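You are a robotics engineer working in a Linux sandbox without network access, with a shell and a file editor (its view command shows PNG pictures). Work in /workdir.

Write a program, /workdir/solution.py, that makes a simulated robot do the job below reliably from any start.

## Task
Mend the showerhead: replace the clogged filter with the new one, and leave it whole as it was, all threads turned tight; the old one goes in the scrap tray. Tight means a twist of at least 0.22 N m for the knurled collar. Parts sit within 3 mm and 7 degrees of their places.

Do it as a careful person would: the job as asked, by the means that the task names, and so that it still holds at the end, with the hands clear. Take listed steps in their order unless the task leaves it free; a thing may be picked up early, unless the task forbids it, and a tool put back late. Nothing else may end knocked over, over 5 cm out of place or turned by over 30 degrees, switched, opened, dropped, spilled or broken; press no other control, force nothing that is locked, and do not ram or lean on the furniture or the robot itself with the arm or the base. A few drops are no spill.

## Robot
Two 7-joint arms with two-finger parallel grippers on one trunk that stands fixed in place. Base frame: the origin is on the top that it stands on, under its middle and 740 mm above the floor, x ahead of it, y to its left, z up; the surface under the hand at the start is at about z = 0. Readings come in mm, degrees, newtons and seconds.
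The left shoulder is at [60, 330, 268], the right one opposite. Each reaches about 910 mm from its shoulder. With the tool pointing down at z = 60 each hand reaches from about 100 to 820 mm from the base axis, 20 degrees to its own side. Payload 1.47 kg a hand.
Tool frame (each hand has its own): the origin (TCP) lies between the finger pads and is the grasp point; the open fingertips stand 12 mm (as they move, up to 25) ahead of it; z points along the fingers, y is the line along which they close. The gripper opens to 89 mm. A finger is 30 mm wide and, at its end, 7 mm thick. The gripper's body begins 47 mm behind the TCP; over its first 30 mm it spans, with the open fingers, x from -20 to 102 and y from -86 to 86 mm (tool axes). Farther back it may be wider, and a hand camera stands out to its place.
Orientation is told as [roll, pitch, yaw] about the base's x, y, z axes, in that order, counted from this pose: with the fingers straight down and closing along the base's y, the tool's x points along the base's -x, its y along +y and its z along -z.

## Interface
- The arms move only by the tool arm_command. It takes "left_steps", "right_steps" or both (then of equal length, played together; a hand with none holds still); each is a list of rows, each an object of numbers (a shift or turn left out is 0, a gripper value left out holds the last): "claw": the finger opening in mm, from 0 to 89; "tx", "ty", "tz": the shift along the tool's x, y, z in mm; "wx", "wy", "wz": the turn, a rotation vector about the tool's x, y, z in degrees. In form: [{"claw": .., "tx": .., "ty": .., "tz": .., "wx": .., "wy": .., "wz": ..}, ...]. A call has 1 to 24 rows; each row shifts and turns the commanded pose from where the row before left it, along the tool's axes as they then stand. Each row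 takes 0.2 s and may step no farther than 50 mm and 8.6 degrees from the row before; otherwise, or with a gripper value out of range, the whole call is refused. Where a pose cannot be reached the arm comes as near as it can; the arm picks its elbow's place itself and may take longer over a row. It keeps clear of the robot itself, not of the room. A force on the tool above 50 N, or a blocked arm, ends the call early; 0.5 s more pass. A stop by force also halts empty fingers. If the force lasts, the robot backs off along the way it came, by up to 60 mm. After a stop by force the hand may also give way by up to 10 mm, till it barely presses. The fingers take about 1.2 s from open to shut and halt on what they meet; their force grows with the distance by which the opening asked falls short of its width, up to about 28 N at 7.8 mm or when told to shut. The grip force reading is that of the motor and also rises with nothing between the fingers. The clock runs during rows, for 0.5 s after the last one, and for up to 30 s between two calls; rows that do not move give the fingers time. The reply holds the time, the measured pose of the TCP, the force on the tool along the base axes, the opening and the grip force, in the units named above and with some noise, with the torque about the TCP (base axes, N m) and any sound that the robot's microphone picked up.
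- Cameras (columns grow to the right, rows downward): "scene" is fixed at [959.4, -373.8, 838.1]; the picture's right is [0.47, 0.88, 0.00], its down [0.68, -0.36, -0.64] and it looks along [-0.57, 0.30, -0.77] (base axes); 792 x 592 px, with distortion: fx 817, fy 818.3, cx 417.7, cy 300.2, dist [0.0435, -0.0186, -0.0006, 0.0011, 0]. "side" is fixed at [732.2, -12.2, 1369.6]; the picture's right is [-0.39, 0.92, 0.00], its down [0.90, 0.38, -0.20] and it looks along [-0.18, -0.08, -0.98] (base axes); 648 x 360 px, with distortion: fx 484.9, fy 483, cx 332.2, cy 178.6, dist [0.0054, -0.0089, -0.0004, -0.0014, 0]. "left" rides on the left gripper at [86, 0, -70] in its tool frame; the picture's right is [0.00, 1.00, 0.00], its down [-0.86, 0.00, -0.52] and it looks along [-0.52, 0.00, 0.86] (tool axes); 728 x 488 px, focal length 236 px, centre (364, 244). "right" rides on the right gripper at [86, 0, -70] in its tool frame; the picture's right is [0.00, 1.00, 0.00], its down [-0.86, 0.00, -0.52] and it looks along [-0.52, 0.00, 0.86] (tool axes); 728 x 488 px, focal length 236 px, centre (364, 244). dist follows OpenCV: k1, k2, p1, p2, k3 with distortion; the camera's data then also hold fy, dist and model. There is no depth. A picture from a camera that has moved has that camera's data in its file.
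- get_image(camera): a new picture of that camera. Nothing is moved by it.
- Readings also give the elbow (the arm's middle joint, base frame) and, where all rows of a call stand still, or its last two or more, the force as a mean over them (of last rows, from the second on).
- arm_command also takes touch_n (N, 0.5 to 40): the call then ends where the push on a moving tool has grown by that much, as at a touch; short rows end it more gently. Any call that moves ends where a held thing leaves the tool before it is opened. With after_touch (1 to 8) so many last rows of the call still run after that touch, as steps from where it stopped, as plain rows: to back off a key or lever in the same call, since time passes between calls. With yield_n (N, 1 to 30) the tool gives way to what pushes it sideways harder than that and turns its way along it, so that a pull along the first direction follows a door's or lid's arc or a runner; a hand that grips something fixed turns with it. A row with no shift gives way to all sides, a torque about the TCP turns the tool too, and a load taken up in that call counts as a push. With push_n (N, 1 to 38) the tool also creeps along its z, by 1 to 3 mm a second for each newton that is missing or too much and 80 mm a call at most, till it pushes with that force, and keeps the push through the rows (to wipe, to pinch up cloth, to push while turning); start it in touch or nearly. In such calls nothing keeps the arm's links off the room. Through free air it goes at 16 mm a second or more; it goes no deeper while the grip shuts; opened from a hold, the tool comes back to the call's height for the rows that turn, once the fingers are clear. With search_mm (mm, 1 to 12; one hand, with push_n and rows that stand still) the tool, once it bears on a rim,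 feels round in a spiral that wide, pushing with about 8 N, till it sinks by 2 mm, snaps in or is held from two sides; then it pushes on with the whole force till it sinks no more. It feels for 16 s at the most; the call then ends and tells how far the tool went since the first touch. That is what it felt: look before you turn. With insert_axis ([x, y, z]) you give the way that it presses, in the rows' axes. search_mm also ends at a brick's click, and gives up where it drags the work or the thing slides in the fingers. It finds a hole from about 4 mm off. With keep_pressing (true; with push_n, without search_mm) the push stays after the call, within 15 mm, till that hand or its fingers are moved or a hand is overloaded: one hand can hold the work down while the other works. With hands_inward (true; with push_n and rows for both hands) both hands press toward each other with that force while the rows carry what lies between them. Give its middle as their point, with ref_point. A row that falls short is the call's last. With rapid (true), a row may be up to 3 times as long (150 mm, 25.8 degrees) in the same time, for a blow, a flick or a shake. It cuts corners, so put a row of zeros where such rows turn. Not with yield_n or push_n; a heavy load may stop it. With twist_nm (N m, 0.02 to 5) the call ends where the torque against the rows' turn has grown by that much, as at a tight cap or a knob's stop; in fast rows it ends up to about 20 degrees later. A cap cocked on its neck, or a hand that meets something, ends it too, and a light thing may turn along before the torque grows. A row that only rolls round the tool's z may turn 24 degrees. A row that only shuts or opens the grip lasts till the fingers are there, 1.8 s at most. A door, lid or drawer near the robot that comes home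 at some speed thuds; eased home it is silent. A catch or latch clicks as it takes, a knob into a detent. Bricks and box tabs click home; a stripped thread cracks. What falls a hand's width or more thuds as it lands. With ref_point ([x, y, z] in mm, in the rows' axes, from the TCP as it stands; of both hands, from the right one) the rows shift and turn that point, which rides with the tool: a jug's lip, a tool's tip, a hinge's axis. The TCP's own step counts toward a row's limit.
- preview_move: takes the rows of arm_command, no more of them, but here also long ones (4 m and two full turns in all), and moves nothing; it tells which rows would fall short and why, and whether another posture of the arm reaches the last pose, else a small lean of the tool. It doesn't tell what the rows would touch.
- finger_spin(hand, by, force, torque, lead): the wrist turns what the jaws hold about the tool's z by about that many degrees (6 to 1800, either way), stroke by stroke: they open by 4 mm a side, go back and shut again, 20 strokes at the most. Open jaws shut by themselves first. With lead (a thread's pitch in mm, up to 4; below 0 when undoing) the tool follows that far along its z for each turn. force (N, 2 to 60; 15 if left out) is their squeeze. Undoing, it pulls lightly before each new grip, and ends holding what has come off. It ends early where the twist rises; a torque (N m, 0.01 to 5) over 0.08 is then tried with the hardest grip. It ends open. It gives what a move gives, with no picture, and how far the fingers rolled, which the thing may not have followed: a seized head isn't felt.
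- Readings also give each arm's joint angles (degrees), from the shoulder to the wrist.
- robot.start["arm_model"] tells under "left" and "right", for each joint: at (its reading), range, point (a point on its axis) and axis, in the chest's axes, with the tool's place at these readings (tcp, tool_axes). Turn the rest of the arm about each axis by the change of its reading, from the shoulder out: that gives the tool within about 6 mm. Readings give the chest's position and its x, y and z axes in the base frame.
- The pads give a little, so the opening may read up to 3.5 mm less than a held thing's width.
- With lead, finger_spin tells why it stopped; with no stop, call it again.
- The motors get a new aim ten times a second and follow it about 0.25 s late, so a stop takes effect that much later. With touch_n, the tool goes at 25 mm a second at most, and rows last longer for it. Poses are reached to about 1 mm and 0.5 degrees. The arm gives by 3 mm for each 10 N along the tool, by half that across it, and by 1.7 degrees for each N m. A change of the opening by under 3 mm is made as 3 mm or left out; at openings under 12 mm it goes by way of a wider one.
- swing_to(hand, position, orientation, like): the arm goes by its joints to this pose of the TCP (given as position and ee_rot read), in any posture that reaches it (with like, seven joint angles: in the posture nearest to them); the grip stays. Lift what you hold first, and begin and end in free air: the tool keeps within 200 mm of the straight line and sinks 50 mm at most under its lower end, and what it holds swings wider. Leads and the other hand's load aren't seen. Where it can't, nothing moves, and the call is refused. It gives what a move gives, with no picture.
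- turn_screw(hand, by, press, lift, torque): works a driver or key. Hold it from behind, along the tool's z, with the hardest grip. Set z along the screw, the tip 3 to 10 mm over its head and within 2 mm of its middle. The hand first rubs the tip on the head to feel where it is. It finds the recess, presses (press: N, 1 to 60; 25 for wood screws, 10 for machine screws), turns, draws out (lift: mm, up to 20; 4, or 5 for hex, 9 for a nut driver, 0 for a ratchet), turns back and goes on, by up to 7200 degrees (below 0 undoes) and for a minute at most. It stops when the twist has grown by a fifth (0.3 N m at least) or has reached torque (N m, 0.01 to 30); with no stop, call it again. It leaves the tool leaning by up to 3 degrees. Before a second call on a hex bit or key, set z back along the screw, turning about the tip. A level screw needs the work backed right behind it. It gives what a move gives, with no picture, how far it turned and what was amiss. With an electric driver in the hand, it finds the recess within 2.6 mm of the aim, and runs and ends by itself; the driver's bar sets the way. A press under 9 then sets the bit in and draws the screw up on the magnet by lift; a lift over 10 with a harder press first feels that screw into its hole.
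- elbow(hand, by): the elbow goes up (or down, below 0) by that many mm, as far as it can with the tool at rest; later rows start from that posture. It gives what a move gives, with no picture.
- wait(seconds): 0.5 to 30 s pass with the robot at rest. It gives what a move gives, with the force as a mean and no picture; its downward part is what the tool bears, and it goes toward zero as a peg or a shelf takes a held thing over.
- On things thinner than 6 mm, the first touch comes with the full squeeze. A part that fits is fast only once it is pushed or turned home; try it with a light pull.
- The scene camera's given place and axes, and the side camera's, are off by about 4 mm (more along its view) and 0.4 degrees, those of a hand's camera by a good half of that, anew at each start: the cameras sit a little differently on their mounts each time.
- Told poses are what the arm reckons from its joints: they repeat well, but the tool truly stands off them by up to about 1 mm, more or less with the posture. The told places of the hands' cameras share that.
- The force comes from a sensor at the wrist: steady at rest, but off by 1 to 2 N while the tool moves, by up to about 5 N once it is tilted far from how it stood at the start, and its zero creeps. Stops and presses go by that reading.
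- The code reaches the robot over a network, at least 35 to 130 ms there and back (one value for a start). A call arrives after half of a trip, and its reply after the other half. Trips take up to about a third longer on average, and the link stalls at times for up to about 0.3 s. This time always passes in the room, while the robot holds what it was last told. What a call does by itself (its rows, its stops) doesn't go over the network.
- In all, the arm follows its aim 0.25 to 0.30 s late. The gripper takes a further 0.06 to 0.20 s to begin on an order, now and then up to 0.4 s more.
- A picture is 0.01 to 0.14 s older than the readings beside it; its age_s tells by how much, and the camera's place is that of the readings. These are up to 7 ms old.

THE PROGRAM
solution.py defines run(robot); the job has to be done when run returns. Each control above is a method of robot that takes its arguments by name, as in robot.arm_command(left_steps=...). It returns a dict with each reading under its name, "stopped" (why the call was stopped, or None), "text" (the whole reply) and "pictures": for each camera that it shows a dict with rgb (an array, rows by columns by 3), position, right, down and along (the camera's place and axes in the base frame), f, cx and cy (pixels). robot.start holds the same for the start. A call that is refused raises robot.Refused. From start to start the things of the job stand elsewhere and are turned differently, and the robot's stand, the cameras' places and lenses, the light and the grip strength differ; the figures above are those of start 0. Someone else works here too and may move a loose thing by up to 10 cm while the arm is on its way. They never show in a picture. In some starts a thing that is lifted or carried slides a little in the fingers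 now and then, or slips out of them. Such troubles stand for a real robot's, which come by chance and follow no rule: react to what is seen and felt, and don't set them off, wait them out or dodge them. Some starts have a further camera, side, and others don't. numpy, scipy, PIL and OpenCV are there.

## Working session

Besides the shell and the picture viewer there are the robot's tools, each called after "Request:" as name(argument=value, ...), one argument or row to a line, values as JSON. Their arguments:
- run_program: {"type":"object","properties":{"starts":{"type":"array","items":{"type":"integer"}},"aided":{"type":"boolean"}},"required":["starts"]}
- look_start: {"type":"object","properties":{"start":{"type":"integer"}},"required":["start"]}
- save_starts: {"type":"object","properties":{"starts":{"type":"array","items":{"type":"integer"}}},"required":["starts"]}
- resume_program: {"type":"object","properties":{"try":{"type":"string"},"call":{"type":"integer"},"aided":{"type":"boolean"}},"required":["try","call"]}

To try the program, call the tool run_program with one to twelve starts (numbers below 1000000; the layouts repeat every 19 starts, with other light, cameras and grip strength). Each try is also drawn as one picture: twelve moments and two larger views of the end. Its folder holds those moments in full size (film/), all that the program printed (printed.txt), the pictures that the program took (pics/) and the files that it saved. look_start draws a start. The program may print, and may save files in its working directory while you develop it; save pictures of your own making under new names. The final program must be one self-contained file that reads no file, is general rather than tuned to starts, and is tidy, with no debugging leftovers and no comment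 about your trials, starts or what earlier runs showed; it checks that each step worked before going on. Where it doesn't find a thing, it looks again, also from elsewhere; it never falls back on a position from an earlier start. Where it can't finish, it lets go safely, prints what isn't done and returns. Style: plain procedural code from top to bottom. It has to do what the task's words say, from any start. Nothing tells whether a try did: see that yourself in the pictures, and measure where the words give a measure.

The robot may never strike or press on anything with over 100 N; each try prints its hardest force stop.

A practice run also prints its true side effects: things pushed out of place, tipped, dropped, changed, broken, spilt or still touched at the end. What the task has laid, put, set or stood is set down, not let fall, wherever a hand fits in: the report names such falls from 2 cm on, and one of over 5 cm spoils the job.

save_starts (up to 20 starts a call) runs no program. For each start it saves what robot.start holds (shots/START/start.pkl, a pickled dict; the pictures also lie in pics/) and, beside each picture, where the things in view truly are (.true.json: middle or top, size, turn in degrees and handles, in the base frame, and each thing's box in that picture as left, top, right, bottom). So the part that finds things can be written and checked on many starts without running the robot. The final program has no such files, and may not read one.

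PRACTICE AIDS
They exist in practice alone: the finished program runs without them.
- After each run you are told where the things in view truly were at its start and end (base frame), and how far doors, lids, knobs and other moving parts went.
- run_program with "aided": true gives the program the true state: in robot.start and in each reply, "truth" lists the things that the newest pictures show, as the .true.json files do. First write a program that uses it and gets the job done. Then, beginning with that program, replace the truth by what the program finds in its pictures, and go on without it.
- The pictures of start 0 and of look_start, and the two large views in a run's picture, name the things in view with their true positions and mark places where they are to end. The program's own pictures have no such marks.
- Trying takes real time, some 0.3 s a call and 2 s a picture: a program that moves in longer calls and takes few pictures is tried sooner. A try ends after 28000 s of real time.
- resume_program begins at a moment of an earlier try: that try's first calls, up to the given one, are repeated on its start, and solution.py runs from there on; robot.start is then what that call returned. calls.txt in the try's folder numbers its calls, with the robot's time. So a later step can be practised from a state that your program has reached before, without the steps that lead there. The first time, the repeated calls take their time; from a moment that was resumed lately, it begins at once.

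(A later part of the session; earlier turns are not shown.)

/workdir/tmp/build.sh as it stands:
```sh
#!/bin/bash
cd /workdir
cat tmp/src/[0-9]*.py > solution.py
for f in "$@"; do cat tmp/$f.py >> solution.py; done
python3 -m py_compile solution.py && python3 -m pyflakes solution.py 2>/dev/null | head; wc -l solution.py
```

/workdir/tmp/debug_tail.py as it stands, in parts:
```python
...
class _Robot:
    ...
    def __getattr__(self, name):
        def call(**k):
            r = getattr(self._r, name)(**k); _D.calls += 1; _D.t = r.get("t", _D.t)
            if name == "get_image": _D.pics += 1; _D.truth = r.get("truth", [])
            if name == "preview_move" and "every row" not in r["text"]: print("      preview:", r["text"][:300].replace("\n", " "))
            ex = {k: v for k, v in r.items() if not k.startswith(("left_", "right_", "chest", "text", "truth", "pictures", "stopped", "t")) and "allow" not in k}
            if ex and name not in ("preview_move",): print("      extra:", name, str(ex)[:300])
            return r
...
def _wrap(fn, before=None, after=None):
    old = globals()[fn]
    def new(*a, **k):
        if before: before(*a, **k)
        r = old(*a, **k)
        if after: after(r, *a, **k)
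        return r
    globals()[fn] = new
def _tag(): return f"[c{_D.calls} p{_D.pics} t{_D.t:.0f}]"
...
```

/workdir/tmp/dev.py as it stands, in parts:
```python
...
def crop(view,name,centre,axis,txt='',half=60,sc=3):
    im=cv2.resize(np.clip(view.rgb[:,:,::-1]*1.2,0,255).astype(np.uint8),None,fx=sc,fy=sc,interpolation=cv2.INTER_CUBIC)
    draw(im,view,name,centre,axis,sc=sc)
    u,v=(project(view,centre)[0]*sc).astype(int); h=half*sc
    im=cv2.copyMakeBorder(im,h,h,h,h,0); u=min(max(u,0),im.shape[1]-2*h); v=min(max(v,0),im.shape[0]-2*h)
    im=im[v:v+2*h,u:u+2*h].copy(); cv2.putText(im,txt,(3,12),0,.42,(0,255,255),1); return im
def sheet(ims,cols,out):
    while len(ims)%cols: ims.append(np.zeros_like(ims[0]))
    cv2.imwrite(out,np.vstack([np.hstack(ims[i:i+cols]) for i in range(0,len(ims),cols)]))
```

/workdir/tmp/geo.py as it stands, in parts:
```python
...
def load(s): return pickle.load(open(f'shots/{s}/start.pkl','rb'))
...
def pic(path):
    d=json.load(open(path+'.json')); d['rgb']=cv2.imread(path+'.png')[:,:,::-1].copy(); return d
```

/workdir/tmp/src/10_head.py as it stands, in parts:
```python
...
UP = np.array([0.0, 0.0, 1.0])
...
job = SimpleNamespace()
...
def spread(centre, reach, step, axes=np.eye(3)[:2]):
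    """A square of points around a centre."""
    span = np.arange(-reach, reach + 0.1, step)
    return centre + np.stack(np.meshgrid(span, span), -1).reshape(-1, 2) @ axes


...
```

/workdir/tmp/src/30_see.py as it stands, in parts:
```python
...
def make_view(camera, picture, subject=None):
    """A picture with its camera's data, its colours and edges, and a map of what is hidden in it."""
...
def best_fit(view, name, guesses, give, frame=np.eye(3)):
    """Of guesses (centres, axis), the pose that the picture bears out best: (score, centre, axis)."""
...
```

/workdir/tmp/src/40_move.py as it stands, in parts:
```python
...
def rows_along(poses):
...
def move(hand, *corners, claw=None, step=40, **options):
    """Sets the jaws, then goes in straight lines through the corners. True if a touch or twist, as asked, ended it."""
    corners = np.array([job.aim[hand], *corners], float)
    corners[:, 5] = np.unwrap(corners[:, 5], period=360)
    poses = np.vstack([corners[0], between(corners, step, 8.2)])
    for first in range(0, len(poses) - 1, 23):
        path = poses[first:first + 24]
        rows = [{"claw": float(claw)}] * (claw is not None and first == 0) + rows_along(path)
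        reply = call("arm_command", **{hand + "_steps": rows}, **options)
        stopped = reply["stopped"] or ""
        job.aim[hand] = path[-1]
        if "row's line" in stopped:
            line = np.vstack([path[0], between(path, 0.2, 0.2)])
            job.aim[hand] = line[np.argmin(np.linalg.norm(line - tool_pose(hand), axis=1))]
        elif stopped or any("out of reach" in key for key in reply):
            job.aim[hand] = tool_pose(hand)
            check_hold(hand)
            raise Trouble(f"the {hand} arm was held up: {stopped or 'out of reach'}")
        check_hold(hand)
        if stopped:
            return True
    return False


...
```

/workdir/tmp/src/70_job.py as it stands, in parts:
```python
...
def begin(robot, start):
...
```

```bash
cd /workdir; wc -l tmp/src/*; python3 - <<'EOF'
f='tmp/src/40_move.py'
s=open(f).read()
s=s.replace('''        rows = [{"claw": float(claw)}] * (claw is not None and first == 0) + rows_along(path)
''','''        rows = ([{"claw": float(claw)}] if claw and not first else []) + rows_along(path)
''')
open(f,'w').write(s)
f='tmp/debug_tail.py'
s=open(f).read()
s=s.replace("    globals()[fn] = new","    new.__name__ = fn; globals()[fn] = new").replace('name not in ("preview_move",)','name not in ("preview_move", "elbow") and "as much as was asked" not in str(ex)')
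open(f,'w').write(s)
EOF
tmp/build.sh debug_tail
```

```text
  131 tmp/src/10_head.py
  214 tmp/src/20_plan.py
  358 tmp/src/30_see.py
  172 tmp/src/40_move.py
  173 tmp/src/50_find.py
  238 tmp/src/60_carry.py
  190 tmp/src/70_job.py
 1476 total
1538 solution.py
```

Request:
run_program(
  starts=[0],
  aided=true,
)

```text
start 0: the program ran to its end; ended at 315 s after 161 calls; force stops 0; side effects: none; picture: runs/016_start0/film.png
truly, at the start (base frame, mm): new filter middle [269.0, -78.0, 30.0], turned 75.0 degrees; spray face middle [400.0, -75.0, 96.0], turned 0.0 degrees; knurled collar middle [400.0, -75.0, 79.0], turned 0.0 degrees; scrap tray top [696.0, -2.0, 4.0], turned -7.0 degrees; leaflet middle [284.0, 122.0, 133.0], turned 6.0 degrees
truly, at the end (base frame, mm): new filter middle [269.0, -78.0, 30.0], turned 75.0 degrees; diffuser disc middle [303.0, -171.0, 5.0], turned -1.0 degrees; spray face middle [399.0, -197.0, 15.0], turned -1.0 degrees; knurled collar middle [519.0, -76.0, 10.0], turned 115.0 degrees; clogged filter middle [519.0, -197.0, 30.0], turned 0.0 degrees; scrap tray top [696.0, -2.0, 4.0], turned -7.0 degrees; leaflet middle [284.0, 122.0, 133.0], turned 6.0 degrees; scrap tray middle [696.0, -2.0, 14.0], turned -7.0 degrees
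-75.0, 107.4, 0.0, 0.0, 130.0] F [-0.6, 0.0, 0.1] T [-0.01, -0.08, -0.01] w 54.3 
Trouble: the right hand finds no way to [ 678.   -0.  138.    0.   -0. -230.].
Trouble: the right hand finds no way to [ 678.   -0.  138.    0.   -0. -230.].
Trouble: the right hand finds no way to [ 678.   -0.  138.    0.   -0. -230.].
Trouble: the right hand finds no way to [ 678.   -0.  138.    0.   -0. -250.].
Trouble: the right hand finds no way to [ 679.   -0.  138.    0.   -0. -310.].
Trouble: the right hand finds no way to [678.  -1. 138.   0.   0. -90.].
Trouble: the right hand finds no way to [ 678.   -1.  138.    0.    0. -130.].
Trouble: the right hand finds no way to [ 678.   -0.  138.    0.    0. -190.].
Trouble: the right hand finds no way to [ 678.   -0.  138.    0.    0. -230.].
Trouble: the right hand finds no way to [ 678.   -0.  138.    0.   -0. -230.].
Trouble: the right hand finds no way to [ 678.   -0.  138.    0.   -0. -290.].
Trouble: the right hand finds no way to [ 679.   -0.  138.    0.   -0. -310.].
Trouble: the right hand finds no way to [ 679.   -1.  138.    0.   -0. -390.].
Trouble: the right hand finds no way to [ 678.   -1.  138.    0.    0. -110.].
Trouble: the right hand finds no way to [ 678.   -1.  138.    0.    0. -150.].
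Stopped, as the right hand finds no way to [ 678.   -1.  138.    0.    0. -150.]. Not done: putting the clogged filter in the scrap tray; putting the new filter in; putting the diffuser disc back; putting the spray face back; putting the collar back; tightening the collar; checking the showerhead.
== [c149 p21 t294] bring ['old filter', 'table'] cpu 48
   travel [c152 p21 t300] right [518.0, -195.0, 138.0, 0.0, -0.0, -230.0] off [-0.2, -0.1, 0.3, 0.0, 0.1, 0.0] j [-120.0, -11.0, 135.0, 123.0, 10.0, 50.0, 59.0]
   grip  [c153 p22 t300] old filter [0.67, 0.65] in hand [1.2, -0.0, 33.2] 0.0 change [0.8, 0.0, -0.0] -> [518.7, -196.2, 105.5] TRUE [519.0, -197.0, 105.0] tilt 1 yaw 0.0
      move [c155 p22 t306] True [518.2, -195.0, 63.7, 0.1, 0.1, -230.0] goal [518.3, -195.1, 53.2, 0.0, -0.1, -230.0] F [-1.0, -0.1, 0.9] T [-0.01, -0.06, -0.02] w 34.1 [519.0, -196.0, 30.5]
   sight [c158 p23 t309] old filter right [0.73] table [517.5, -195.7, 30.0] [0.0, 0.0, 1.0] TRUE [519.0, -197.0, 30.0] tilt 0 yaw 0.0
== [c158 p23 t309] get_clear [] cpu 51
   travel [c161 p23 t314] right [510.0, -230.0, 340.0, 0.0, 0.0, 126.0] off [-0.3, -0.8, 0.1, -0.1, -0.1, 0.1] j [-138.0, 4.0, 152.0, 103.0, -2.0, 81.0, 68.0]
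END [c161 p23 t314] cpu 51
```

```bash
cd /workdir; cut -c1-250 runs/016_start0/printed.txt | head -80
```

```text
== [c0 p0 t0] survey [] cpu 1
   travel [c4 p0 t13] left [310.0, 30.0, 340.0, 0.0, 0.0, 160.0] off [0.3, -0.1, -0.1, -0.2, -0.1, -0.0] j [31.0, -18.0, 16.0, 116.0, 5.0, 82.0, 26.0]
   travel [c7 p0 t20] right [310.0, -180.0, 340.0, 0.0, 0.0, 157.0] off [0.5, -0.4, -0.1, 0.1, 0.1, 0.2] j [-13.0, -44.0, 29.0, 130.0, 19.0, 90.0, 31.0]
   head [402.5, -73.8, 0.0] tray [698.0, -4.0, -10.0] leaflet [286.2, 120.0, 6.2] ['scene', 'right', 'left', 'side']
== [c11 p4 t20] search ['new filter'] cpu 14
   spot [c15 p8 t20] new filter 0.68 ([263.0, -80.0, 30.0], [0.0, 0.0, 1.0])
== [c15 p8 t20] choose_hand [] cpu 18
   hand right [ 70. 190.] [np.float64(60.0), np.float64(250.0)]
== [c15 p8 t20] calibrate [] cpu 20
   make_way left [310.0, 280.0, 340.0, 0.0, -0.0, 285.0]
   travel [c20 p8 t47] right [402.0, -74.0, 150.0, 0.0, 0.0, 60.0] off [0.1, 0.3, 0.4, 0.1, 0.0, -0.1] j [-26.0, -4.0, 62.0, 133.0, 5.0, 49.0, 153.0]
   travel [c24 p9 t52] right [399.0, -75.0, 150.0, 0.0, 0.0, 123.0] off [0.1, 0.0, 0.4, 0.1, -0.1, -0.0] j [-19.0, -5.0, 56.0, 134.0, 6.0, 49.0, 89.0]
   travel [c28 p10 t56] right [399.0, -75.0, 150.0, 0.0, 0.0, 187.0] off [0.0, -0.2, -0.1, -0.1, 0.1, -0.0] j [-13.0, -4.0, 50.0, 134.0, 4.0, 49.0, 27.0]
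   travel [c32 p11 t61] right [398.0, -75.0, 150.0, 0.0, 0.0, 250.0] off [0.2, 0.1, -0.5, 0.2, -0.1, 0.1] j [-8.0, -4.0, 45.0, 134.0, 3.0, 49.0, -36.0]
   head [398.5, -75.4, 0.0] error [0.26, 0.01, 0.81] [0.81, 0.79, 0.76, 0.92] TRUE [400.0, -75.0, 96.0] tilt 0 yaw 0.0
== [c33 p12 t61] unscrew [] cpu 23
   travel [c38 p12 t72] right [398.0, -75.0, 148.0, 0.0, 0.0, 70.0] off [0.2, 0.2, 0.2, 0.1, -0.1, 0.0] j [-42.0, -12.0, 77.0, 134.0, 15.0, 50.0, 135.0]
      move [c39 p12 t75] False [398.6, -75.6, 93.2, 0.1, -0.2, -290.0] goal [398.5, -75.4, 92.9, 0.0, 0.0, 70.0] F [-0.4, 0.0, 0.2] T [0.0, -0.06, 0.0] w 68.1 
      move [c64 p12 t152] True [400.2, -74.6, 93.9, -0.1, -0.1, -169.9] goal [398.5, -75.4, 108.3, 0.0, 0.0, 190.0] F [3.2, 2.8, 0.2] T [-0.14, -0.03, 0.0] w 55.9 
      move [c68 p12 t163] True [400.1, -74.7, 95.2, -0.1, 0.0, -169.8] goal [398.5, -75.4, 108.9, 0.0, 0.0, 190.0] F [5.0, 2.0, 0.0] T [-0.1, -0.04, 0.02] w 55.9 
      move [c72 p12 t174] False [398.1, -75.6, 105.1, -0.2, -0.2, -170.0] goal [398.5, -75.4, 108.9, 0.0, 0.0, 190.0] F [-0.3, 0.1, -0.4] T [-0.01, -0.04, -0.02] w 55.9 
== [c72 p12 t174] bring ['collar', 'table'] cpu 24
   travel [c75 p12 t180] right [518.0, -75.0, 99.0, 0.0, 0.0, 190.0] off [0.2, -0.0, 0.2, 0.2, 0.1, -0.1] j [-106.0, -29.0, 131.0, 113.0, 28.0, 51.0, 0.0]
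   grip  [c76 p13 t180] collar [0.77, 0.82] in hand [-1.1, -0.0, 11.8] 0.6 change [-1.1, -0.0, -2.1] -> [517.8, -75.6, 87.6] TRUE [519.0, -76.0, 89.0] tilt 1 yaw 116.0
      move [c78 p13 t186] True [519.3, -75.1, 21.9, 0.0, 0.2, -170.0] goal [518.5, -75.4, 14.1, 0.0, 0.0, 190.0] F [-0.5, -0.1, 0.9] T [0.02, -0.02, 0.0] w 55.9 [518.3, -75.3, 10.1]
   sight [c81 p14 t189] collar right [0.81] table [518.0, -75.4, 10.4] [0.01, 0.0, 1.0] TRUE [519.0, -76.0, 10.0] tilt 0 yaw 115.0
== [c81 p14 t189] bring ['face', 'table'] cpu 27
   travel [c85 p14 t196] right [398.0, -75.0, 156.0, 0.0, 0.0, 130.0] off [-0.1, -0.2, 0.1, 0.1, 0.2, -0.1] j [-102.0, 4.0, 139.0, 133.0, -4.0, 50.0, 90.0]
   sight [c86 p15 t196] face right [0.79] head [396.9, -74.4, 96.3] [0.0, -0.0, 1.0] TRUE [398.0, -75.0, 96.0] tilt 0 yaw -1.0
      move [c88 p15 t200] False [396.8, -74.1, 116.1, 0.0, -0.4, -230.0] goal [396.9, -74.4, 116.2, 0.0, 0.0, 130.0] F [-0.3, 0.0, 0.1] T [-0.01, -0.05, -0.01] w 63.2 
   travel [c93 p15 t209] right [398.0, -195.0, 110.0, 0.0, -0.0, -230.0] off [-0.1, 0.1, 0.1, 0.0, 0.3, 0.0] j [-106.0, 15.0, 127.0, 148.0, -18.0, 43.0, 85.0]
   grip  [c94 p16 t209] face [0.83, 0.84] in hand [2.9, -0.0, 18.9] -0.4 change [2.5, -0.0, -0.9] -> [400.1, -197.2, 91.3] TRUE [399.0, -196.0, 90.0] tilt 1 yaw -1.0
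      move [c96 p16 t215] True [398.3, -195.5, 35.3, 0.1, -0.2, -230.0] goal [398.3, -195.1, 25.0, 0.0, -0.2, -230.0] F [-0.3, 0.2, 0.5] T [0.02, -0.09, -0.01] w 43.7 [400.1, -197.7, 16.3]
   sight [c99 p17 t218] face right [0.88] table [398.2, -196.9, 15.3] [0.0, 0.0, 1.0] TRUE [399.0, -197.0, 15.0] tilt 0 yaw -1.0
== [c99 p17 t218] bring ['disc', 'table'] cpu 31
   travel [c103 p17 t225] right [398.0, -75.0, 162.0, 0.0, 0.0, 130.0] off [0.1, -0.1, -0.1, 0.1, -0.1, 0.0] j [-91.0, 6.0, 128.0, 133.0, -6.0, 52.0, 92.0]
   sight [c104 p18 t225] disc right [0.94] head [397.4, -75.5, 101.5] [0.0, -0.0, 1.0] TRUE [399.0, -75.0, 102.0] tilt 0 yaw -1.0
      move [c106 p18 t229] False [397.2, -76.3, 122.3, 0.0, 0.3, -230.0] goal [397.4, -75.5, 122.4, 0.0, 0.0, 130.0] F [-0.5, -0.1, 0.2] T [0.02, -0.07, -0.01] w 53.6 
   travel [c111 p18 t236] right [303.0, -172.0, 100.0, 0.0, 0.0, -230.0] off [-0.0, -0.5, 0.4, -0.1, -0.1, 0.0] j [-107.0, 31.0, 136.0, 162.0, -30.0, 46.0, 106.0]
   grip  [c112 p19 t236] disc [0.89, 0.89] in hand [-0.5, -0.0, 21.8] 0.6 change [0.1, 0.0, 1.0] -> [302.5, -172.2, 79.1] TRUE [303.0, -172.0, 80.0] tilt 1 yaw -1.0
      move [c114 p19 t242] True [303.0, -171.2, 25.5, 0.0, 0.3, -230.0] goal [302.7, -171.7, 15.3, 0.0, 0.5, -230.0] F [-0.7, -0.3, 0.5] T [0.03, -0.09, -0.01] w 35.1 [302.8, -170.9, 3.7]
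   sight [c117 p20 t245] disc right [0.96] table [302.1, -171.2, 4.5] [0.0, -0.0, 1.0] TRUE [303.0, -171.0, 5.0] tilt 0 yaw -1.0
== [c117 p20 t245] bring ['old filter', 'tray'] cpu 34
   travel [c121 p20 t252] right [398.0, -75.0, 150.0, 0.0, 0.0, 130.0] off [0.1, -0.1, -0.0, 0.0, 0.2, 0.0] j [-104.0, 4.0, 142.0, 134.0, -3.0, 49.0, 90.0]
   sight [c122 p21 t252] old filter right [0.66] head [397.2, -75.0, 74.0] [0.0, -0.0, 1.0] TRUE [399.0, -75.0, 74.0] tilt 0 yaw 0.0
      move [c124 p21 t256] False [396.8, -75.0, 107.2, 0.2, -0.2, -230.0] goal [397.2, -75.0, 107.4, 0.0, 0.0, 130.0] F [-0.6, 0.0, 0.1] T [-0.01, -0.08, -0.01] w 54.3 
Trouble: the right hand finds no way to [ 678.   -0.  138.    0.   -0. -230.].
Trouble: the right hand finds no way to [ 678.   -0.  138.    0.   -0. -230.].
Trouble: the right hand finds no way to [ 678.   -0.  138.    0.   -0. -230.].
Trouble: the right hand finds no way to [ 678.   -0.  138.    0.   -0. -250.].
Trouble: the right hand finds no way to [ 679.   -0.  138.    0.   -0. -310.].
Trouble: the right hand finds no way to [678.  -1. 138.   0.   0. -90.].
Trouble: the right hand finds no way to [ 678.   -1.  138.    0.    0. -130.].
Trouble: the right hand finds no way to [ 678.   -0.  138.    0.    0. -190.].
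Trouble: the right hand finds no way to [ 678.   -0.  138.    0.    0. -230.].
Trouble: the right hand finds no way to [ 678.   -0.  138.    0.   -0. -230.].
Trouble: the right hand finds no way to [ 678.   -0.  138.    0.   -0. -290.].
Trouble: the right hand finds no way to [ 679.   -0.  138.    0.   -0. -310.].
Trouble: the right hand finds no way to [ 679.   -1.  138.    0.   -0. -390.].
Trouble: the right hand finds no way to [ 678.   -1.  138.    0.    0. -110.].
Trouble: the right hand finds no way to [ 678.   -1.  138.    0.    0. -150.].
Stopped, as the right hand finds no way to [ 678.   -1.  138.    0.    0. -150.]. Not done: putting the clogged filter in the scrap tray; putting the new filter in; putting the diffuser disc back; putting the spray face back; putting the collar back;
== [c149 p21 t294] bring ['old filter', 'table'] cpu 48
   travel [c152 p21 t300] right [518.0, -195.0, 138.0, 0.0, -0.0, -230.0] off [-0.2, -0.1, 0.3, 0.0, 0.1, 0.0] j [-120.0, -11.0, 135.0, 123.0, 10.0, 50.0, 59.0]
   grip  [c153 p22 t300] old filter [0.67, 0.65] in hand [1.2, -0.0, 33.2] 0.0 change [0.8, 0.0, -0.0] -> [518.7, -196.2, 105.5] TRUE [519.0, -197.0, 105.0] tilt 1 yaw 0.0
      move [c155 p22 t306] True [518.2, -195.0, 63.7, 0.1, 0.1, -230.0] goal [518.3, -195.1, 53.2, 0.0, -0.1, -230.0] F [-1.0, -0.1, 0.9] T [-0.01, -0.06, -0.02] w 34.1 [519.0, -196.0, 30.5]
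   sight [c158 p23 t309] old filter right [0.73] table [517.5, -195.7, 30.0] [0.0, 0.0, 1.0] TRUE [519.0, -197.0, 30.0] tilt 0 yaw 0.0
== [c158 p23 t309] get_clear [] cpu 51
   travel [c161 p23 t314] right [510.0, -230.0, 340.0, 0.0, 0.0, 126.0] off [-0.3, -0.8, 0.1, -0.1, -0.1, 0.1] j [-138.0, 4.0, 152.0, 103.0, -2.0, 81.0, 68.0]
END [c161 p23 t314] cpu 51
```

View /workdir/runs/016_start0/film.png

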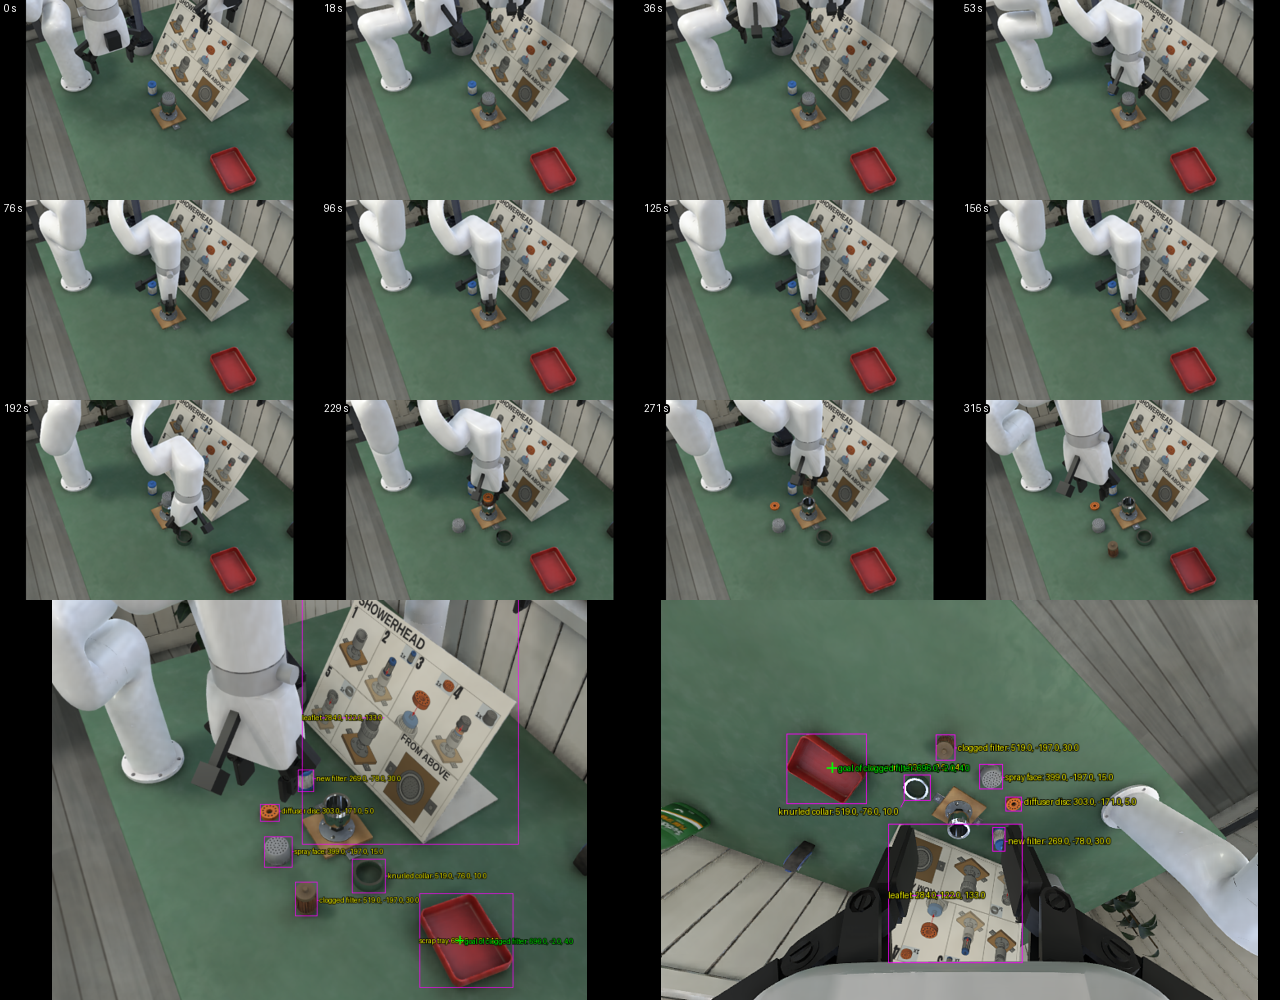

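```bash
cd /workdir; ls runs/016_start0/pics | head -60; cat > tmp/t_inhand.py <<'EOF'
exec(open('tmp/dev.py').read())
d=geo.load(0); begin(None,d)
job.head=np.array([398.5,-75.4,0]); job.tray=np.array([698.,-4,-10]); job.mount_error['right']=np.array([.26,.01,.81])
job.aim['left']=np.array([310,280,340,0,0,285.]); job.reading['left_position']=[310,280,340]
fs=sorted(glob.glob('runs/016_start0/pics/*right.png'))
ims=[]
for idx,name,w,c in ((6,'collar',56,[0,0,13.9]),(9,'face',43.7,[.4,0,19.8]),(12,'disc',35,[-.6,0,20.8]),(15,'old filter',34,[.4,0,33.2])):
    f=fs[idx]; p=geo.pic(f[:-4]); job.reading['right_width']=w
    for n in job.parts: job.parts[n].where='lost'
    v=make_view('right',p,name); c=np.array(c,float)
    for give in ((1,.3,.01,.3,1,.3),(3,.3,3,.3,6,.3),(3,3,3,.3,.3,.3)):
        s,ce,ax=best_fit(v,name,[(spread(v.tcp+v.tool@c,2,1,v.tool.T[::2]),UP)],give,v.tool)
        print(f,name,round(s,2),((ce-v.tcp)@v.tool-c).round(2),(ax@v.tool).round(3))
    ims.append(crop(v,name,ce,ax,name,half=90,sc=4))
sheet(ims,2,'tmp/a.png')
EOF
python3 tmp/t_inhand.py
```

```text
000_left.json
000_left.png
000_right.json
000_right.png
000_scene.json
000_scene.png
000_side.json
000_side.png
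011_scene.json
011_scene.png
012_right.json
012_right.png
013_left.json
013_left.png
014_side.json
014_side.png
015_scene.json
015_scene.png
016_right.json
016_right.png
017_left.json
017_left.png
018_side.json
018_side.png
026_right.json
026_right.png
031_right.json
031_right.png
036_right.json
036_right.png
041_right.json
041_right.png
098_right.json
098_right.png
103_right.json
103_right.png
109_right.json
109_right.png
118_right.json
118_right.png
124_right.json
124_right.png
129_right.json
129_right.png
138_right.json
138_right.png
144_right.json
144_right.png
149_right.json
149_right.png
183_right.json
183_right.png
189_right.json
189_right.png
runs/016_start0/pics/041_right.png collar 0.06 [ 1.02 -0.01  2.  ] [-0.008  0.003 -1.   ]
runs/016_start0/pics/041_right.png collar 0.05 [ 1.56 -0.03  1.86] [-0.032  0.003 -0.999]
runs/016_start0/pics/041_right.png collar 0.06 [ 1.   -0.58  1.89] [-0.007  0.003 -1.   ]
runs/016_start0/pics/109_right.png face 0.06 [ 0.96 -0.01  2.  ] [-0.     0.006 -1.   ]
runs/016_start0/pics/109_right.png face 0.06 [ 1.04 -0.01  2.01] [-0.012  0.006 -1.   ]
runs/016_start0/pics/109_right.png face 0.06 [ 0.73 -0.48  2.47] [ 0.002  0.006 -1.   ]
runs/016_start0/pics/129_right.png disc 0.02 [ 0.88 -0.   -1.  ] [-0.007  0.005 -1.   ]
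runs/016_start0/pics/129_right.png disc 0.02 [ 0.96  0.   -0.93] [-0.035  0.004 -0.999]
runs/016_start0/pics/129_right.png disc 0.0 [ 1.01  0.44 -1.13] [-0.006  0.004 -1.   ]
runs/016_start0/pics/149_right.png old filter 0.18 [-2.13 -0.03 -0.  ] [-0.001  0.002 -1.   ]
runs/016_start0/pics/149_right.png old filter 0.18 [-2.04 -0.03 -0.36] [-0.006  0.002 -1.   ]
runs/016_start0/pics/149_right.png old filter 0.2 [-2.49 -0.68 -0.1 ] [ 0.001  0.002 -1.   ]
```

```bash
cd /workdir; sed -i "s/((6,'collar'/((7,'collar'/; s/(9,'face'/(10,'face'/; s/(12,'disc'/(13,'disc'/; s/(15,'old/(16,'old/" tmp/t_inhand.py; python3 tmp/t_inhand.py
```

```text
runs/016_start0/pics/098_right.png collar 0.76 [-1.33  0.01 -2.  ] [ 0.011  0.006 -1.   ]
runs/016_start0/pics/098_right.png collar 0.82 [ 0.59 -0.35 -3.51] [-0.001  0.006 -1.   ]
runs/016_start0/pics/098_right.png collar 0.82 [ 0.72 -0.57 -3.64] [-0.002  0.005 -1.   ]
runs/016_start0/pics/118_right.png face 0.82 [-0.86  0.03  2.  ] [ 0.004  0.002 -1.   ]
runs/016_start0/pics/118_right.png face 0.83 [-1.83 -0.04  2.75] [ 0.025  0.002 -1.   ]
runs/016_start0/pics/118_right.png face 0.83 [ 0.19 -0.24  1.29] [ 0.002  0.002 -1.   ]
runs/016_start0/pics/138_right.png disc 0.9 [ 0.17 -0.11  1.  ] [ 0.005  0.001 -1.   ]
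runs/016_start0/pics/138_right.png disc 0.9 [-0.06 -0.15  1.03] [ 0.022  0.001 -1.   ]
runs/016_start0/pics/138_right.png disc 0.9 [ 0.91 -0.57  0.12] [ 0.002  0.001 -1.   ]
runs/016_start0/pics/183_right.png old filter 0.67 [-0.04 -0.1   1.  ] [ 0.002  0.001 -1.   ]
runs/016_start0/pics/183_right.png old filter 0.64 [-0.18 -0.08  0.55] [ 0.018  0.001 -1.   ]
runs/016_start0/pics/183_right.png old filter 0.68 [ 0.54 -0.95  0.65] [-0.001  0.003 -1.   ]
```

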